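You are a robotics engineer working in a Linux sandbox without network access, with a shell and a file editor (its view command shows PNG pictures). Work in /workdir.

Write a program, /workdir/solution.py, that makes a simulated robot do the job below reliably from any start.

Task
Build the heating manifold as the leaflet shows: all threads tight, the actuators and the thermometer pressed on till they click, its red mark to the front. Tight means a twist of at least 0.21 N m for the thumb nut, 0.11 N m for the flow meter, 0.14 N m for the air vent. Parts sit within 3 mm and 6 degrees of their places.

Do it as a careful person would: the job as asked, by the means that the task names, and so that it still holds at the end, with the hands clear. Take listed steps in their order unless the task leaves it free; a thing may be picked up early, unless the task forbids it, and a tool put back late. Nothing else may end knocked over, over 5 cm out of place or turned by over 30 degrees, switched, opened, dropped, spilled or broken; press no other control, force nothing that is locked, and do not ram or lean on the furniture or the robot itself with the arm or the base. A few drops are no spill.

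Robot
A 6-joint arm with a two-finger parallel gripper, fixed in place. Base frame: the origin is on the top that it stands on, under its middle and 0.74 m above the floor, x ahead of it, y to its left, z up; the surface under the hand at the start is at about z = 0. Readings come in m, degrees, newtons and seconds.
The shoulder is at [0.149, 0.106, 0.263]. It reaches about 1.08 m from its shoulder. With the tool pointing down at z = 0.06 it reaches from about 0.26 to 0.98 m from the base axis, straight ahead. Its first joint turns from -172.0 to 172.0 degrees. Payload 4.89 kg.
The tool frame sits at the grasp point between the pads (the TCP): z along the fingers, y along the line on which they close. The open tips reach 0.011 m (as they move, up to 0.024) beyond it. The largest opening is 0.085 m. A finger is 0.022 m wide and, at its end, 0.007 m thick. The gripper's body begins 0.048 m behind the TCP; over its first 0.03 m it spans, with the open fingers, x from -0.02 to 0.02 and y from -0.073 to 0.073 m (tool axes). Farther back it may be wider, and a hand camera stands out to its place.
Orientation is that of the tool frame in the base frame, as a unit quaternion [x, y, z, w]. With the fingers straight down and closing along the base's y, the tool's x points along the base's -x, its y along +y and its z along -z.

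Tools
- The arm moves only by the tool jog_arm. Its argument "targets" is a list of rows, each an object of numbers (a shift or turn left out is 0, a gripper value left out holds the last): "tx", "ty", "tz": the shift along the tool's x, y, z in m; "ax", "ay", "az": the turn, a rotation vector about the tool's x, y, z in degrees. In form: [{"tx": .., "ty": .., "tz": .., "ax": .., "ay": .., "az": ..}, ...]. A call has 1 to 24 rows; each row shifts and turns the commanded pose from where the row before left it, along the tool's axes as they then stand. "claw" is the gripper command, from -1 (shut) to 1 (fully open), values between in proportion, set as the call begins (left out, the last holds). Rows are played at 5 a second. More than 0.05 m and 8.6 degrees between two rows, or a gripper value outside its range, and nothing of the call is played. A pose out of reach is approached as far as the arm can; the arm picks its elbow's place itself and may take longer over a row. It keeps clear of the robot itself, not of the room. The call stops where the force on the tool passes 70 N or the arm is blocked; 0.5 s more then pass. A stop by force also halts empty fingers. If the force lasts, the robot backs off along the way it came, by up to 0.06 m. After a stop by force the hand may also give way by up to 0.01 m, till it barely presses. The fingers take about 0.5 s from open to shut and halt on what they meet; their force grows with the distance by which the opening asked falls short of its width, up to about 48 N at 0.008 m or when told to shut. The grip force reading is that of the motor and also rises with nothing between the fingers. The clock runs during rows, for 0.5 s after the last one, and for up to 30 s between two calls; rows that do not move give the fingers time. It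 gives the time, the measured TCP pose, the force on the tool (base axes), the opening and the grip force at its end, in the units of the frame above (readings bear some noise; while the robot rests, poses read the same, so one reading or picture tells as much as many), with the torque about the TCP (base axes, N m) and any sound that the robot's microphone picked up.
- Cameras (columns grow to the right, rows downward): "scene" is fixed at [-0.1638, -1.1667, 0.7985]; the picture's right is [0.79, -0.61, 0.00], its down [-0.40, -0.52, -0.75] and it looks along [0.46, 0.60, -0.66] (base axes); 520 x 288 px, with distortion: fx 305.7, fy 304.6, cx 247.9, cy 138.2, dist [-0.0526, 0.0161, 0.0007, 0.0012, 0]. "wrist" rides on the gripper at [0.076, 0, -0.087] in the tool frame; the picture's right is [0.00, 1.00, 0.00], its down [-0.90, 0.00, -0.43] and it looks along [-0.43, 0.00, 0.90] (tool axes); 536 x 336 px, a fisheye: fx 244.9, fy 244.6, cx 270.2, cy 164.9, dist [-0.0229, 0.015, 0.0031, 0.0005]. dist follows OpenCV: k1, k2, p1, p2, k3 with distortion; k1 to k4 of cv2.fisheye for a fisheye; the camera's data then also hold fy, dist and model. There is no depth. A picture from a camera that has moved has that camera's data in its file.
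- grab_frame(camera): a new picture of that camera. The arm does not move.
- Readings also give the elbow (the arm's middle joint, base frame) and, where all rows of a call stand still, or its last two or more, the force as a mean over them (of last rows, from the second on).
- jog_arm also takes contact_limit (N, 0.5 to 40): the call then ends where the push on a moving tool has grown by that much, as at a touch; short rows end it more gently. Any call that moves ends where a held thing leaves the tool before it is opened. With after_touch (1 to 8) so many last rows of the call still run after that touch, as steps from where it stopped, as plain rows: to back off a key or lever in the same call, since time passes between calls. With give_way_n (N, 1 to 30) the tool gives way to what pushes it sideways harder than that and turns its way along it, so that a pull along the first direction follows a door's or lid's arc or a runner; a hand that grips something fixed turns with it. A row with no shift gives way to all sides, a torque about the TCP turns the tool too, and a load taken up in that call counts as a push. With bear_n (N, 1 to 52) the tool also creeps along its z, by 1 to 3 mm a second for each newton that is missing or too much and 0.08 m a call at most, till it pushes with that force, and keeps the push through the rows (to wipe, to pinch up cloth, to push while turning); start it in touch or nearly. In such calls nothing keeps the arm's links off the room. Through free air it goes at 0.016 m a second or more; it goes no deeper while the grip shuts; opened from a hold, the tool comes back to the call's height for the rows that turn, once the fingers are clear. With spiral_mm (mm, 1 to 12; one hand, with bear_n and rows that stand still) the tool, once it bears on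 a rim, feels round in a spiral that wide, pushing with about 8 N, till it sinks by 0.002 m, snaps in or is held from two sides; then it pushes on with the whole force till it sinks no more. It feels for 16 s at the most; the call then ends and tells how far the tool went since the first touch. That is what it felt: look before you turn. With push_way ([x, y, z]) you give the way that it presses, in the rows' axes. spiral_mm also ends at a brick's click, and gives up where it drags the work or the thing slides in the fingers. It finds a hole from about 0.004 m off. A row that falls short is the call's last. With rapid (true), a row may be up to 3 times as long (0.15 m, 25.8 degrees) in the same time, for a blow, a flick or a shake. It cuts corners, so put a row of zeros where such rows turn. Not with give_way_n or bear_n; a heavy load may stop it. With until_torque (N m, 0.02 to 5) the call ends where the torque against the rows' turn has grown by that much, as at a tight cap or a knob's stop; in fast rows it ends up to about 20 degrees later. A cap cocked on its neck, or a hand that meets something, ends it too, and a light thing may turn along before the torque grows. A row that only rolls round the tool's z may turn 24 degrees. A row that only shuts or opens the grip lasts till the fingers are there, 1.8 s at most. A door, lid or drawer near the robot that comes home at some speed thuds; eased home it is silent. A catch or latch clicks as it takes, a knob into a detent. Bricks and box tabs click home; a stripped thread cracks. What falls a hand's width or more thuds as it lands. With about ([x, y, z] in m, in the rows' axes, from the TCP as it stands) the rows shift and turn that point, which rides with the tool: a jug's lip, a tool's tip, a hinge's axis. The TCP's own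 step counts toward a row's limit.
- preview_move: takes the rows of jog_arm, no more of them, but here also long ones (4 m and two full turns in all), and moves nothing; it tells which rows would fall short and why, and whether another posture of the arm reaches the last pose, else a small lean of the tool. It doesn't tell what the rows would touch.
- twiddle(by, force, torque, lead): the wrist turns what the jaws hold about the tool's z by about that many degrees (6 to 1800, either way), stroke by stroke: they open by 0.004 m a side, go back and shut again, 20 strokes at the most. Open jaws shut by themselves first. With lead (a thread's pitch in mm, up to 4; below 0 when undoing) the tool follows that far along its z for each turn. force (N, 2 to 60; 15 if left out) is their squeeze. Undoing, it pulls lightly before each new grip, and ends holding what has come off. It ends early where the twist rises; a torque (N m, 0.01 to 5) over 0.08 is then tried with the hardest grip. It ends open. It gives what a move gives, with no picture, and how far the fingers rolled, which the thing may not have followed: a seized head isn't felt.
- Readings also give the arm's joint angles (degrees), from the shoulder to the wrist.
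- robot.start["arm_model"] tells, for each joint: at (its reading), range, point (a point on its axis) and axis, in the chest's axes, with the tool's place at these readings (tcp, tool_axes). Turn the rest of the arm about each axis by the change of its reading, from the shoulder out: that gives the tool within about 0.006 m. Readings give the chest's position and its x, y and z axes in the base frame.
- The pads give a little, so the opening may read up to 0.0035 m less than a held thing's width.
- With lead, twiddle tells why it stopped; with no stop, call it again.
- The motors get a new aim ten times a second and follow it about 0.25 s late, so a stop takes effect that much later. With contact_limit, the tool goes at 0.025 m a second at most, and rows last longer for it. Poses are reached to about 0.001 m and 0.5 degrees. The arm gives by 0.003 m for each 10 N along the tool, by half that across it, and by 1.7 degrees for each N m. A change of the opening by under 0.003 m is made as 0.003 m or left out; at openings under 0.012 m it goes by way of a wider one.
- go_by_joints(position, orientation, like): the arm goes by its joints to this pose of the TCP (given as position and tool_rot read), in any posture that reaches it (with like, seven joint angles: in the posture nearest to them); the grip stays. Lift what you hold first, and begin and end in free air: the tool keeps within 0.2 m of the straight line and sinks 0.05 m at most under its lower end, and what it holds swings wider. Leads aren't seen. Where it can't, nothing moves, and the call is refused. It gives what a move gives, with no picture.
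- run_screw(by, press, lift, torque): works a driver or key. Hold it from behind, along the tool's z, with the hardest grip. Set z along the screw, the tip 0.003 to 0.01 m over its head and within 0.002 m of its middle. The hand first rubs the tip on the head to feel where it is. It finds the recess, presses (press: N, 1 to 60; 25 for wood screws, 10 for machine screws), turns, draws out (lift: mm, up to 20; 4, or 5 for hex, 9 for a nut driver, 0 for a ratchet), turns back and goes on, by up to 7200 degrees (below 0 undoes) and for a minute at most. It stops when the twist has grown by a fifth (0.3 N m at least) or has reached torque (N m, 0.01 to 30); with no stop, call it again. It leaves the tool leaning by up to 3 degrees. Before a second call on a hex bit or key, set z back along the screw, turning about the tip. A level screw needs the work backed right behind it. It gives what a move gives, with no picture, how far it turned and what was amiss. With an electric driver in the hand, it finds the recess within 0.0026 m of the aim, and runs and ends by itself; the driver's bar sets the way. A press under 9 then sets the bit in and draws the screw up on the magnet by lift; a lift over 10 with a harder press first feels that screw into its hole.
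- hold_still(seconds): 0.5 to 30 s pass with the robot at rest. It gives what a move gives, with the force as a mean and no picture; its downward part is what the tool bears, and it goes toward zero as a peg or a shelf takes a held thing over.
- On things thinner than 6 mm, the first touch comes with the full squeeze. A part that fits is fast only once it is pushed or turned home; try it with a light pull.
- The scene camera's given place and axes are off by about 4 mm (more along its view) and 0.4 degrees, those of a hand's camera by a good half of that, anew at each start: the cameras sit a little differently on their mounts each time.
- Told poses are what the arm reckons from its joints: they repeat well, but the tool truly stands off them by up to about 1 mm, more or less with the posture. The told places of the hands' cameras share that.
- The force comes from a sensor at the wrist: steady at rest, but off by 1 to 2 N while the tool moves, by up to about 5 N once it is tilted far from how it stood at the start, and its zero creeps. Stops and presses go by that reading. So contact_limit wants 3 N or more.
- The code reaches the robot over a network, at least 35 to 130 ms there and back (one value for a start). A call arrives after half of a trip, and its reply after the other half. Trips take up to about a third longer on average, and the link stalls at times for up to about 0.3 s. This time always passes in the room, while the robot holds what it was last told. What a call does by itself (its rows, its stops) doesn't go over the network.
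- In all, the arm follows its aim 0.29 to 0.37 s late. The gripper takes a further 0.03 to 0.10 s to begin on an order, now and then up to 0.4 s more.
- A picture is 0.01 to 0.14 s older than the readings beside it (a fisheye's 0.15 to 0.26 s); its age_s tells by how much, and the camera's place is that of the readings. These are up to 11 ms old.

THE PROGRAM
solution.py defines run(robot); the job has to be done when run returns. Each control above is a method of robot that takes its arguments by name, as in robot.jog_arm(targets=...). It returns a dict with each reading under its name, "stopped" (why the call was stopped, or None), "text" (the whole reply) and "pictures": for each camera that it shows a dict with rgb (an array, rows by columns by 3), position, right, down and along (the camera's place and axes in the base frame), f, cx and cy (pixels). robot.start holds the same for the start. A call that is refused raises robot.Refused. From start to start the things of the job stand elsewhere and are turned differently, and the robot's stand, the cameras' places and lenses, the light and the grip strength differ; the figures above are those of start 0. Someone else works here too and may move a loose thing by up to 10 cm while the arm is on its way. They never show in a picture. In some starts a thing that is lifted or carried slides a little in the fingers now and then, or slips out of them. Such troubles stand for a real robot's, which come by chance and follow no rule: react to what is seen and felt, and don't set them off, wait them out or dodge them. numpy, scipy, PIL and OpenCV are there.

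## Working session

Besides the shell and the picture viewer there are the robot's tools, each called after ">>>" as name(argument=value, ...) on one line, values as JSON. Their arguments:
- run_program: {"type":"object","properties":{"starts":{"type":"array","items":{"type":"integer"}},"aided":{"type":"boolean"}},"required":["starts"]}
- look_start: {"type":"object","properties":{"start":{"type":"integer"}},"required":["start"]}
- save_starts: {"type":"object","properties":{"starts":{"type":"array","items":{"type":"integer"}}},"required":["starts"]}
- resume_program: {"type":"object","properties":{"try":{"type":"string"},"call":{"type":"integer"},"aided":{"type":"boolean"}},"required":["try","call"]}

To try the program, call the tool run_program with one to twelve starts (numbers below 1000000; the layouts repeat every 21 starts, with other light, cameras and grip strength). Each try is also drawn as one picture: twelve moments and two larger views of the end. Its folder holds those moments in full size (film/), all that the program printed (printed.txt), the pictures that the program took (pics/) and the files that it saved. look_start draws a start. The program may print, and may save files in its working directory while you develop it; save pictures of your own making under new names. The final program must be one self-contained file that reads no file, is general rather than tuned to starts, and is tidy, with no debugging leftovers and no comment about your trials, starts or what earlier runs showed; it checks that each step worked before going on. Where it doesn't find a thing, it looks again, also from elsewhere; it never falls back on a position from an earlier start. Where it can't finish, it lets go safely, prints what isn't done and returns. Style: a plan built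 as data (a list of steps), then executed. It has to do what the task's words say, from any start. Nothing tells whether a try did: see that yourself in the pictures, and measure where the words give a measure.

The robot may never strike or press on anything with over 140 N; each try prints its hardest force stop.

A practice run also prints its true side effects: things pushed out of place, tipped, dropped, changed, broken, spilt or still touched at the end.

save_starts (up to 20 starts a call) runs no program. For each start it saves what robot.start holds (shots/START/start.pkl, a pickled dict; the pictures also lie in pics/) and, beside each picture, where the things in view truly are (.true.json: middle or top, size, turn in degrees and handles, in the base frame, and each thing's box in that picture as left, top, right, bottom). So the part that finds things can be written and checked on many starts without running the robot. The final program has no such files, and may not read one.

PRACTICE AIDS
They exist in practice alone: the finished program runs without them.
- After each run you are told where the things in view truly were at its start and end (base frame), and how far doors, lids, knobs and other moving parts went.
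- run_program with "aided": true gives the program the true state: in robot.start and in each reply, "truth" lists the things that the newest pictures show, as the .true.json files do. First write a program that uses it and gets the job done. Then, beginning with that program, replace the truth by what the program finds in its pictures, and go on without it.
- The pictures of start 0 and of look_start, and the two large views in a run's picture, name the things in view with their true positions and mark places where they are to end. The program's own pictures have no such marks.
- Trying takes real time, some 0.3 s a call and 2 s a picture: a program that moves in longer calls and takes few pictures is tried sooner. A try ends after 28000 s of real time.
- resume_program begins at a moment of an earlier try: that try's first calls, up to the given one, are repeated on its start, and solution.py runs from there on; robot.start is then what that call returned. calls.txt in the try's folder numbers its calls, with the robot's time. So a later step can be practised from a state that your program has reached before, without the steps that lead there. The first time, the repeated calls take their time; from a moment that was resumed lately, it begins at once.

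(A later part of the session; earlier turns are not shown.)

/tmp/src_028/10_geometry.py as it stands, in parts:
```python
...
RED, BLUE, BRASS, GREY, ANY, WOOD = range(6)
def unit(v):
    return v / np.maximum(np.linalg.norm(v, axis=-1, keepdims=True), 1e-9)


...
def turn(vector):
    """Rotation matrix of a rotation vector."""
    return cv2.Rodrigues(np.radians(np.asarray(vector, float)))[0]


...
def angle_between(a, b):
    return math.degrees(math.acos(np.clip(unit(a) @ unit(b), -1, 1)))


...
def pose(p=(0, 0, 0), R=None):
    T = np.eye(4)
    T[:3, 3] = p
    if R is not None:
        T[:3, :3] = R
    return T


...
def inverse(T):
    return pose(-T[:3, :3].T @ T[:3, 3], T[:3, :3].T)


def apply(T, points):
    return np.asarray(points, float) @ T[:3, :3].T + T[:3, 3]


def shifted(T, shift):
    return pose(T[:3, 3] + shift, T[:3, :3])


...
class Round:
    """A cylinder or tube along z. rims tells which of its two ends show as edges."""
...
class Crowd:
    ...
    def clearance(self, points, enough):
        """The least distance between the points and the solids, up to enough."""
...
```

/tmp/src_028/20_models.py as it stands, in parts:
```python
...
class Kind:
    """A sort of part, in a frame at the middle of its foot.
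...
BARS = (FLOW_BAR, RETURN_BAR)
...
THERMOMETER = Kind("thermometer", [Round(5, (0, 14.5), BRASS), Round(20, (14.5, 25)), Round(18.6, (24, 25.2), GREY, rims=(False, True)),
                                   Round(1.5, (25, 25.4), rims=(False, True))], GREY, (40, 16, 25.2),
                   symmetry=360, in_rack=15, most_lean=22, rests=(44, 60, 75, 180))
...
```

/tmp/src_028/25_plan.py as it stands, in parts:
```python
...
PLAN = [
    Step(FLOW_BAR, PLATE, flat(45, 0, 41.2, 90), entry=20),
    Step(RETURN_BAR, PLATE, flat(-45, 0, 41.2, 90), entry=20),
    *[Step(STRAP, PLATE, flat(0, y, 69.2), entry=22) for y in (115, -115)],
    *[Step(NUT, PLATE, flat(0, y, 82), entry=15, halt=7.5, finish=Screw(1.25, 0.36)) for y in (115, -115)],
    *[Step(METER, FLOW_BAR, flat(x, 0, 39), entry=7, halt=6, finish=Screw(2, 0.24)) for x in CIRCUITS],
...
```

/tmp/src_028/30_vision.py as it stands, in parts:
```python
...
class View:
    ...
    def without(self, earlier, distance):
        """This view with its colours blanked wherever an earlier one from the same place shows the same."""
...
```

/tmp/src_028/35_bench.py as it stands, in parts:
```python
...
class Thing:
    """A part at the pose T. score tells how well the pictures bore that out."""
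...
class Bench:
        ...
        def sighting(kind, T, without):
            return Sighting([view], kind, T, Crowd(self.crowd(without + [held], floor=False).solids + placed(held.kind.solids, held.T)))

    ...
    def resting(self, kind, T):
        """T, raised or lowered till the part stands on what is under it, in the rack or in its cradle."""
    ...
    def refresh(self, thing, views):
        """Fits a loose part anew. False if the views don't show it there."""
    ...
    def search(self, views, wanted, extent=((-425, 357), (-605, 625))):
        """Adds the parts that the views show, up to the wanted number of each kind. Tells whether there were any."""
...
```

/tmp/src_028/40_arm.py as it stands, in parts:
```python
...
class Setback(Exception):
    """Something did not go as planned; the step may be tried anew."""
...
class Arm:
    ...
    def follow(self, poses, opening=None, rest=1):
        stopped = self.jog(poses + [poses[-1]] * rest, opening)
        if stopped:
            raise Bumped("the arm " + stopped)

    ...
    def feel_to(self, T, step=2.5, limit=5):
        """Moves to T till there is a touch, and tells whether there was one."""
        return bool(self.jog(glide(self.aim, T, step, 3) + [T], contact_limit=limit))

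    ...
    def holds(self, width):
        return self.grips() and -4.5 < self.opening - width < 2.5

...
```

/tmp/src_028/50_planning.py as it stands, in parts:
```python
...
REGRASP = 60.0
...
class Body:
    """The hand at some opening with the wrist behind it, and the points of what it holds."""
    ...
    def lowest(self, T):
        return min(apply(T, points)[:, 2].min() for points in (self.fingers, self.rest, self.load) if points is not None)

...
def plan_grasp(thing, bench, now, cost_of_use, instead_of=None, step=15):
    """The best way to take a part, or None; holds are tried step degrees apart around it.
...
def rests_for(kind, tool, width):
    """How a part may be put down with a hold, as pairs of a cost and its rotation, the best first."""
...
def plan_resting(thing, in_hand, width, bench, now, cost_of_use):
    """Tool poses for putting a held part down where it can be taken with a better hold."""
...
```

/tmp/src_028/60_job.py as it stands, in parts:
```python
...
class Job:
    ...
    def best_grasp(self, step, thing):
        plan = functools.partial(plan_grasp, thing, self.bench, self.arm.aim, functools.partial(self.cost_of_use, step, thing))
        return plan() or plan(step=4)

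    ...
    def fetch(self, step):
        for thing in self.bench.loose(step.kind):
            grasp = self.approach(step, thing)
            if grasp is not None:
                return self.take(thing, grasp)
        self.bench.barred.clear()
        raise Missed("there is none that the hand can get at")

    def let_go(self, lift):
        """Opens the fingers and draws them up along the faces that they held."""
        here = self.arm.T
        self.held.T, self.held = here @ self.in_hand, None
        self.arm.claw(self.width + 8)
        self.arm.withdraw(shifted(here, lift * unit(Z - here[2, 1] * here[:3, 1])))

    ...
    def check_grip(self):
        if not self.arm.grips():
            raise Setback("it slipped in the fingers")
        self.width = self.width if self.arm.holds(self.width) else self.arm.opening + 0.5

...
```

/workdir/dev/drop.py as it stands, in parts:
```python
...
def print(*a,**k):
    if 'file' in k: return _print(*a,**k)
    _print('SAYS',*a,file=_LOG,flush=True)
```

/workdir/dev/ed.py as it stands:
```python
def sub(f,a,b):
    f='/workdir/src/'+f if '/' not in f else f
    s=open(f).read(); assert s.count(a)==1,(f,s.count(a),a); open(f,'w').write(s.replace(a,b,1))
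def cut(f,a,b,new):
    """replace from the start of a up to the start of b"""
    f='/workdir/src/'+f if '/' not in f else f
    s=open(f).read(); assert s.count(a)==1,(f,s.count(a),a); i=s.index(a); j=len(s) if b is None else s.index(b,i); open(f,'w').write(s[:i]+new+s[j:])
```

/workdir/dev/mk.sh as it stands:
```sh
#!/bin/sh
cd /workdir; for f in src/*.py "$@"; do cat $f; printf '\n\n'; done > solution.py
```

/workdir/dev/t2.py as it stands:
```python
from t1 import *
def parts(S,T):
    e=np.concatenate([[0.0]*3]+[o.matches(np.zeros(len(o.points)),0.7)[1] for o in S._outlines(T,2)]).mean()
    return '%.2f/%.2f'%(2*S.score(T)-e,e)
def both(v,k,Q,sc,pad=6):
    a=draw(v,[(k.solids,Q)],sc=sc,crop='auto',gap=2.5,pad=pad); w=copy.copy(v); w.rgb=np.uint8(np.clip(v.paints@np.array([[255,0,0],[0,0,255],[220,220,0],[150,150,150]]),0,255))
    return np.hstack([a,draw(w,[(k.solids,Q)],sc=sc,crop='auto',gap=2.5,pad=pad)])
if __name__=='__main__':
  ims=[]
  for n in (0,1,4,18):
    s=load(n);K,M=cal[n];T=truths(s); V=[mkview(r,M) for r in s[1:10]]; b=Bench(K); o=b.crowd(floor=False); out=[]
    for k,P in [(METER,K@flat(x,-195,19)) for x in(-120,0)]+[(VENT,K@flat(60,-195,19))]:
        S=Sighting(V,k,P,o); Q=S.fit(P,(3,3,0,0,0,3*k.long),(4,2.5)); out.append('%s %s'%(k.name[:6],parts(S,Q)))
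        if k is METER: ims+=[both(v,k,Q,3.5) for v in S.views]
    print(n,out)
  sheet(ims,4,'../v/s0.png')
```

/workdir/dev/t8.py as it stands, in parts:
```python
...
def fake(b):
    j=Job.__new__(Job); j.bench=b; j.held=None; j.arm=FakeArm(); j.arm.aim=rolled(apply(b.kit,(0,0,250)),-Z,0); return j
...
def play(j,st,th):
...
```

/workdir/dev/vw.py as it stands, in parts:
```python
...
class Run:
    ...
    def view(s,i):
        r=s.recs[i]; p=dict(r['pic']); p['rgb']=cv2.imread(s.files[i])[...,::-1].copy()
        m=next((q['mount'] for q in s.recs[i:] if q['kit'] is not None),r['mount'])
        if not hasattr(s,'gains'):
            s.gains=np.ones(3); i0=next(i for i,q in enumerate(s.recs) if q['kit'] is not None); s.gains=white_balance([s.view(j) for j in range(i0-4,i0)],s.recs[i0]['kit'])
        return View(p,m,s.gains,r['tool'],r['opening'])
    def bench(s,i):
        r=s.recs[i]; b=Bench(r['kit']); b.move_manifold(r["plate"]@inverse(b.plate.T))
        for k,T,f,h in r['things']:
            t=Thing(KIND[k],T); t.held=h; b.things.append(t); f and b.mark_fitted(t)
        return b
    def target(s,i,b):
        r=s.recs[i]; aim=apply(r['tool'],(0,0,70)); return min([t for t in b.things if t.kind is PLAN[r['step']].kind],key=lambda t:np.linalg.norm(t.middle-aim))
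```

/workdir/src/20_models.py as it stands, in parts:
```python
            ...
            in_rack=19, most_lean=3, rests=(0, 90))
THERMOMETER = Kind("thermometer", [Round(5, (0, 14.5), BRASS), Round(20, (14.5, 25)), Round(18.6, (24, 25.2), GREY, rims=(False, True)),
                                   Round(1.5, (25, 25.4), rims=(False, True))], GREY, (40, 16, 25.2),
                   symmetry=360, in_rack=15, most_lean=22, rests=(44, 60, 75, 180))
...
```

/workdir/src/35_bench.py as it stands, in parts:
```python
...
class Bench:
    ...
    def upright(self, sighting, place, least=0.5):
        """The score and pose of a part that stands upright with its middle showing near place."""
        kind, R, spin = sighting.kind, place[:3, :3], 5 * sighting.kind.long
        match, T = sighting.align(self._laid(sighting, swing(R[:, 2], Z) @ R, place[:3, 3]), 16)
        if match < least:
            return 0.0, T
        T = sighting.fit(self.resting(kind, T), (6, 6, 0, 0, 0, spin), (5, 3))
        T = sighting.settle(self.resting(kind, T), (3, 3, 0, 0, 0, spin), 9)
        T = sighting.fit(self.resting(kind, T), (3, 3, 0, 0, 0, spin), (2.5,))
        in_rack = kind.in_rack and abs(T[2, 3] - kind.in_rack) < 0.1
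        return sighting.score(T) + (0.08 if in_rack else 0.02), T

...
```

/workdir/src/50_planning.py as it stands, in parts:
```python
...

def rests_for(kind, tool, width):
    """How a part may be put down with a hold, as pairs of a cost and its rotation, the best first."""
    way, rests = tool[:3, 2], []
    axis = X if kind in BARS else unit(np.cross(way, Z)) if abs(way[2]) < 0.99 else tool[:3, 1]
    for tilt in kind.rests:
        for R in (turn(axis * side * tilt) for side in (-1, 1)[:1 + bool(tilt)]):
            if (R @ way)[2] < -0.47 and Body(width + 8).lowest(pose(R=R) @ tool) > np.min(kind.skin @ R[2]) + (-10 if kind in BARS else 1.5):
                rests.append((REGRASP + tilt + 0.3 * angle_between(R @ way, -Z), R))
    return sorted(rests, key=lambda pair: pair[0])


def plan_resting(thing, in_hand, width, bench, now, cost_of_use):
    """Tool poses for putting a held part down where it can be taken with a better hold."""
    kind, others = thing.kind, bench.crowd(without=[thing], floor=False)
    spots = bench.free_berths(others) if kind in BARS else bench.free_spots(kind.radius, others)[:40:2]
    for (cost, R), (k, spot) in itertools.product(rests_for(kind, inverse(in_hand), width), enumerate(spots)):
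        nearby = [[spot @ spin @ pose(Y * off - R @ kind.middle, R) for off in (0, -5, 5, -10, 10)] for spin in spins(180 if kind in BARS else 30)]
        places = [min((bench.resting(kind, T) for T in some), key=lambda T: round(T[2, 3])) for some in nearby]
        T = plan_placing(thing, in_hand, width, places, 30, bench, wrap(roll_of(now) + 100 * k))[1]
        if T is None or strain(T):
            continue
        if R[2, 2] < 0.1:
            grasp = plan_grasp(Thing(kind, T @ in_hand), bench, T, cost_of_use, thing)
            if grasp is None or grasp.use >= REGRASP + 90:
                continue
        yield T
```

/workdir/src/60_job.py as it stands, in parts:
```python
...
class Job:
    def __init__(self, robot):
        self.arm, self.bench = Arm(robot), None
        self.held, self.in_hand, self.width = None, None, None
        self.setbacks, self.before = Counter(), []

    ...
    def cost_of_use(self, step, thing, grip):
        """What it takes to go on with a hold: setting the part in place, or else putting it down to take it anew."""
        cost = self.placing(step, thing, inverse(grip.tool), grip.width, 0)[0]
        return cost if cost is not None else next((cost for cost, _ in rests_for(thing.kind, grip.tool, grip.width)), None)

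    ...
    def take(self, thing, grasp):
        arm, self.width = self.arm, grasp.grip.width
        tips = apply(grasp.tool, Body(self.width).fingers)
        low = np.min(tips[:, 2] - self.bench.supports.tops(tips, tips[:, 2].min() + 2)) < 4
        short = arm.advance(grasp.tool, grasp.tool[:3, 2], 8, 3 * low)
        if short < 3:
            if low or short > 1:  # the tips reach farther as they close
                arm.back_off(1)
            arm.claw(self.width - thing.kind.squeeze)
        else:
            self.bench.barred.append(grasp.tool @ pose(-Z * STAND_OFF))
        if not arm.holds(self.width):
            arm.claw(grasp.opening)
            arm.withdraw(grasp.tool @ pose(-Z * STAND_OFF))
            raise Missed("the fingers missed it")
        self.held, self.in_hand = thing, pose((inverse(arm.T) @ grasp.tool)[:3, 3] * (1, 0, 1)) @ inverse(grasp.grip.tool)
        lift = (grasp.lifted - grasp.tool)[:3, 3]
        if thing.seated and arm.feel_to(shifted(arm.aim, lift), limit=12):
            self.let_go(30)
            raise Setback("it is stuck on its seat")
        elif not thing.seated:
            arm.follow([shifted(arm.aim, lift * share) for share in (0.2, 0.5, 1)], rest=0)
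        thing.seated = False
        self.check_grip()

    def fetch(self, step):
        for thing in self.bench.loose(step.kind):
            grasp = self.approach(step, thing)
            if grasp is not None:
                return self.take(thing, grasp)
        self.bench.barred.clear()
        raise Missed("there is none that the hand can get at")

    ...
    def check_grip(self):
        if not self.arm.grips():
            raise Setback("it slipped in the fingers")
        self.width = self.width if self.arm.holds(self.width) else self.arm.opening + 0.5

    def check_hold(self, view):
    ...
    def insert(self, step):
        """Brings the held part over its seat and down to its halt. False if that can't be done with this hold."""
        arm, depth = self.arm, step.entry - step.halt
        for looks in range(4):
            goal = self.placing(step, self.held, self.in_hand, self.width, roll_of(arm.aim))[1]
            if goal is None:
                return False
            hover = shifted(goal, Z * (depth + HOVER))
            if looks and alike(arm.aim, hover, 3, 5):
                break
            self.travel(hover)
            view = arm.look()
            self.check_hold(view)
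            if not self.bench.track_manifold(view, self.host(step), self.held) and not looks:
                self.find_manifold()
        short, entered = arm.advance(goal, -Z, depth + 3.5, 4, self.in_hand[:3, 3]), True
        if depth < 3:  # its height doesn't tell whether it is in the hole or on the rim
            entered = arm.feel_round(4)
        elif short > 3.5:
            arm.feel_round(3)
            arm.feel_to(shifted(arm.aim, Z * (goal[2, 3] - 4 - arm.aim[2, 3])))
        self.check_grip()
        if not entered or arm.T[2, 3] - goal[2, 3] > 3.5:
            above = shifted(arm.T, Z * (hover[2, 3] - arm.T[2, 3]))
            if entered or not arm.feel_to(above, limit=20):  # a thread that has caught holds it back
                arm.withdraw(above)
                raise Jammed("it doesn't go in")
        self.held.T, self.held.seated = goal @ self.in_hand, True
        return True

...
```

```bash
cd /workdir/dev && export OMP_NUM_THREADS=1 OPENBLAS_NUM_THREADS=1 && sed -i "s|f='/workdir/src/'+f if|f='/workdir/src/'+f.removesuffix('.py')+'.py' if|" ed.py && cat > e.py <<'E'
from ed import *
sub('20_models','''THERMOMETER = Kind("thermometer", [Round(5, (0, 14.5), BRASS), Round(20, (14.5, 25)), Round(18.6, (24, 25.2), GREY, rims=(False, True)),
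                                   Round(1.5, (25, 25.4), rims=(False, True))], GREY, (40, 16, 25.2),''',
'''THERMOMETER = Kind("thermometer", [Round(3.6, (0, 12), GREY), Round(16.2, (12, 14.5), GREY, rims=(True, False)), Round(20, (14.5, 25)),
                                   Round(18.6, (24, 25.2), GREY, rims=(False, True)), Round(1.5, (25, 25.4), rims=(False, True))], GREY, (40, 16, 25.2),''')
sub('35_bench','''        kind, R, spin = sighting.kind, place[:3, :3], 5 * sighting.kind.long
''','''        kind, R, spin = sighting.kind, place[:3, :3] @ turn(Y * 180 * (place[2, 2] < 0)), 5 * sighting.kind.long
''')
cut('50_planning','def rests_for(','def plan_resting(','''def rests_for(kind, tool, width, most_fall=0):
    """How a part may be put down with a hold, the best first: the cost, its rotation and how far above the ground it is let go."""
    way, rests = tool[:3, 2], []
    axis = X if kind in BARS else unit(np.cross(way, Z)) if abs(way[2]) < 0.99 else tool[:3, 1]
    for tilt in kind.rests:
        for R in (turn(axis * side * tilt) for side in (-1, 1)[:1 + bool(tilt)]):
            fall = max(0, np.min(kind.skin @ R[2]) + (-10 if kind in BARS else 1.6) - Body(width + 8).lowest(pose(R=R) @ tool))
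            if (R @ way)[2] < -0.47 and fall <= most_fall:
                rests.append((REGRASP + tilt + 0.3 * angle_between(R @ way, -Z) + 5 * fall, R, fall))
    return sorted(rests, key=lambda rest: rest[0])


''')
sub('50_planning','for (cost, R), (k, spot) in itertools.product(rests_for(kind, inverse(in_hand), width), enumerate(spots)):','for (_, R, fall), (k, spot) in itertools.product(rests_for(kind, inverse(in_hand), width, 6), enumerate(spots)):')
sub('50_planning','places = [min((bench.resting(kind, T) for T in some), key=lambda T: round(T[2, 3])) for some in nearby]','places = [shifted(min((bench.resting(kind, T) for T in some), key=lambda T: round(T[2, 3])), Z * fall) for some in nearby]')
sub('50_planning','plan_grasp(Thing(kind, T @ in_hand), bench','plan_grasp(Thing(kind, shifted(T @ in_hand, -Z * fall)), bench')
sub('60_job','next((cost for cost, _ in rests_for(thing.kind, grip.tool, grip.width)), None)','next((rest[0] for rest in rests_for(thing.kind, grip.tool, grip.width)), None)')
sub('60_job','''        self.held, self.in_hand, self.width = None, None, None
''','''        self.held, self.in_hand, self.width, self.askew = None, None, None, False
''')
sub('60_job','''        arm, self.width = self.arm, grasp.grip.width
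''','''        arm, self.width, self.askew = self.arm, grasp.grip.width, False
''')
cut('60_job','        lift = (grasp.lifted - grasp.tool)[:3, 3]','    def fetch(','''        self.lift_out((grasp.lifted - grasp.tool)[:3, 3])

    def lift_out(self, lift):
        """Lifts the held part by a shift, and feels its way farther up till it is clear of what it lay on."""
        arm, thing, crowd = self.arm, self.held, self.bench.crowd(without=[self.held])
        if not thing.seated:
            arm.follow([shifted(arm.aim, lift * share) for share in (0.2, 0.5, 1)], rest=0)
        elif arm.feel_to(shifted(arm.aim, lift), limit=12):
            self.let_go(30)
            raise Setback("it is stuck on its seat")
        thing.seated = False
        for _ in range(4):
            if crowd.clearance(apply(arm.aim @ self.in_hand, thing.kind.skin), 2) >= 2 or arm.feel_to(shifted(arm.aim, Z * 15), 5, 20):
                break
        self.check_grip()

''')
sub('60_job','''        self.width = self.width if self.arm.holds(self.width) else self.arm.opening + 0.5
''','''        if not self.arm.holds(self.width):
            self.width, self.askew = self.arm.opening + 0.5, True
''')
sub('60_job','''            if goal is None:
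                return False
            hover''','''            if goal is None or self.askew:
                return False
            hover''')
sub('60_job','if not entered or arm.T[2, 3] - goal[2, 3] > 3.5:','if not entered or self.askew or arm.T[2, 3] - goal[2, 3] > 3.5:')
E
python e.py; cat > e.py <<'E'
from vw import *
from t8 import fake,route,play
R=Run('028_start59'); b=R.bench(191); b.things=[t for t in b.things if t.kind is not THERMOMETER]
b.search([R.view(191).without(R.view(189),280)]*0+[R.view(192),R.view(193)],{THERMOMETER:1},((-75,325),(-306,94))); th=b.things[-1]; print(th.kind.name,th.score,th.tilt,apply(inverse(b.kit),th.middle))
for ids in ((194,),(194,195),(194,195,196)): print(b.refresh(th,[R.view(i) for i in ids]),th.score,th.tilt,apply(inverse(b.kit),th.middle))
j=fake(b); print(play(j,PLAN[13],th))
R=Run('028_start56'); b=R.bench(28); th=R.target(28,b); print(b.refresh(th,[R.view(28)]),th.score,th.tilt); j=fake(b); print(play(j,PLAN[3],th))
R=Run('028_start53')
for ids in ((108,),(110,111),(112,)):
    b=R.bench(ids[-1]); th=[t for t in b.things if t.kind is THERMOMETER]; th=th[0] if th else Thing(THERMOMETER,b.kit@pose((126,-198,15)))
    print(b.refresh(th,[R.view(i) for i in ids]),th.score,th.tilt,apply(inverse(b.kit),th.middle))
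for name,i,st,ih,at in (('028_start54',38,5,(0,0,14.2),(8.5,291.3,58.1)),('028_start56',105,8,(26.3,0,24.6),(144.1,-25.4,59.6))):
    R=Run(name); b=R.bench(i); th=R.target(i,b); j=fake(b); j.arm.aim=R.recs[i]['tool']; step=PLAN[st]
    b.refresh(th,[R.view(k) for k in (i-2,i-1,i)])
    g=j.best_grasp(step,th); H=inverse(g.grip.tool); j.held=th
    H=pose(ih,H[:3,:3]); start=pose(apply(b.kit,at),g.lifted[:3,:3])
    use=functools.partial(j.cost_of_use,step,th); t0=time.time()
    print([(round(c),round(angle_between(Rr[:,2],Z)),f) for c,Rr,f in rests_for(th.kind,inverse(H),g.grip.width,6)])
    T=next(plan_resting(th,H,g.grip.width,b,start,use)); print(np.round(apply(inverse(b.kit),T[:3,3])),time.time()-t0)
E
python e.py
```

```text
thermometer 0.7588077784721449 180.0 [ 122.56974582 -103.61229701   24.7       ]
True 0.7069871081528125 180.0 [ 122.3608412  -103.72390656   24.7       ]
True 0.7350975366650763 180.0 [ 122.27819304 -103.62745531   24.7       ]
True 0.7508093193699585 180.0 [ 122.24822348 -103.46216226   24.7       ]
 t180 l180 c186/240 rest t180 [-225.  -50.] t180 l120 c141/148 rest t75 [-225.  -50.] t75 l20 c35/3
True 0.8404444098539183 180.0
 t180 l180 c186/240 rest t180 [250. 475.] t180 l120 c167/138 rest t60 [225. 500.]
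True 0.8426527774749574 0.0 [ 119.86095205 -195.16263733   27.74550551]
True 0.7348150698421577 23.82336832960446 [ 123.27371618 -196.54055766   34.86569916]
True 0.7143453677295958 21.43082490829314 [ 123.7672353  -199.90983335   40.03677703]
[(169, 90, np.float64(1.007832797386678)), (254, 180, 0), (254, 180, 0)]
[238. 338.  26.] 1.0828728675842285
[(156, 90, np.float64(0.37349153734241014))]
[-224.  -51.   28.] 0.691091775894165
```

```bash
cd /workdir && export OMP_NUM_THREADS=1 OPENBLAS_NUM_THREADS=1 && dev/mk.sh dev/dbg.py && python -c "import solution" && cd dev && (timeout 300 python mock.py 0 1 > /tmp/m1.txt 2>&1 & timeout 300 python mock.py 0.1 23 > /tmp/m2.txt 2>&1; wait); tail -n 5 /tmp/m1.txt; tail -n 5 /tmp/m2.txt; cd ..; grep -c DROP solution.py
```

```text
1 ok 5 calls 306 t999 cpu27 setbacks 0 
23 ok 0 calls 596 t1874 cpu218 setbacks 22 
0
```

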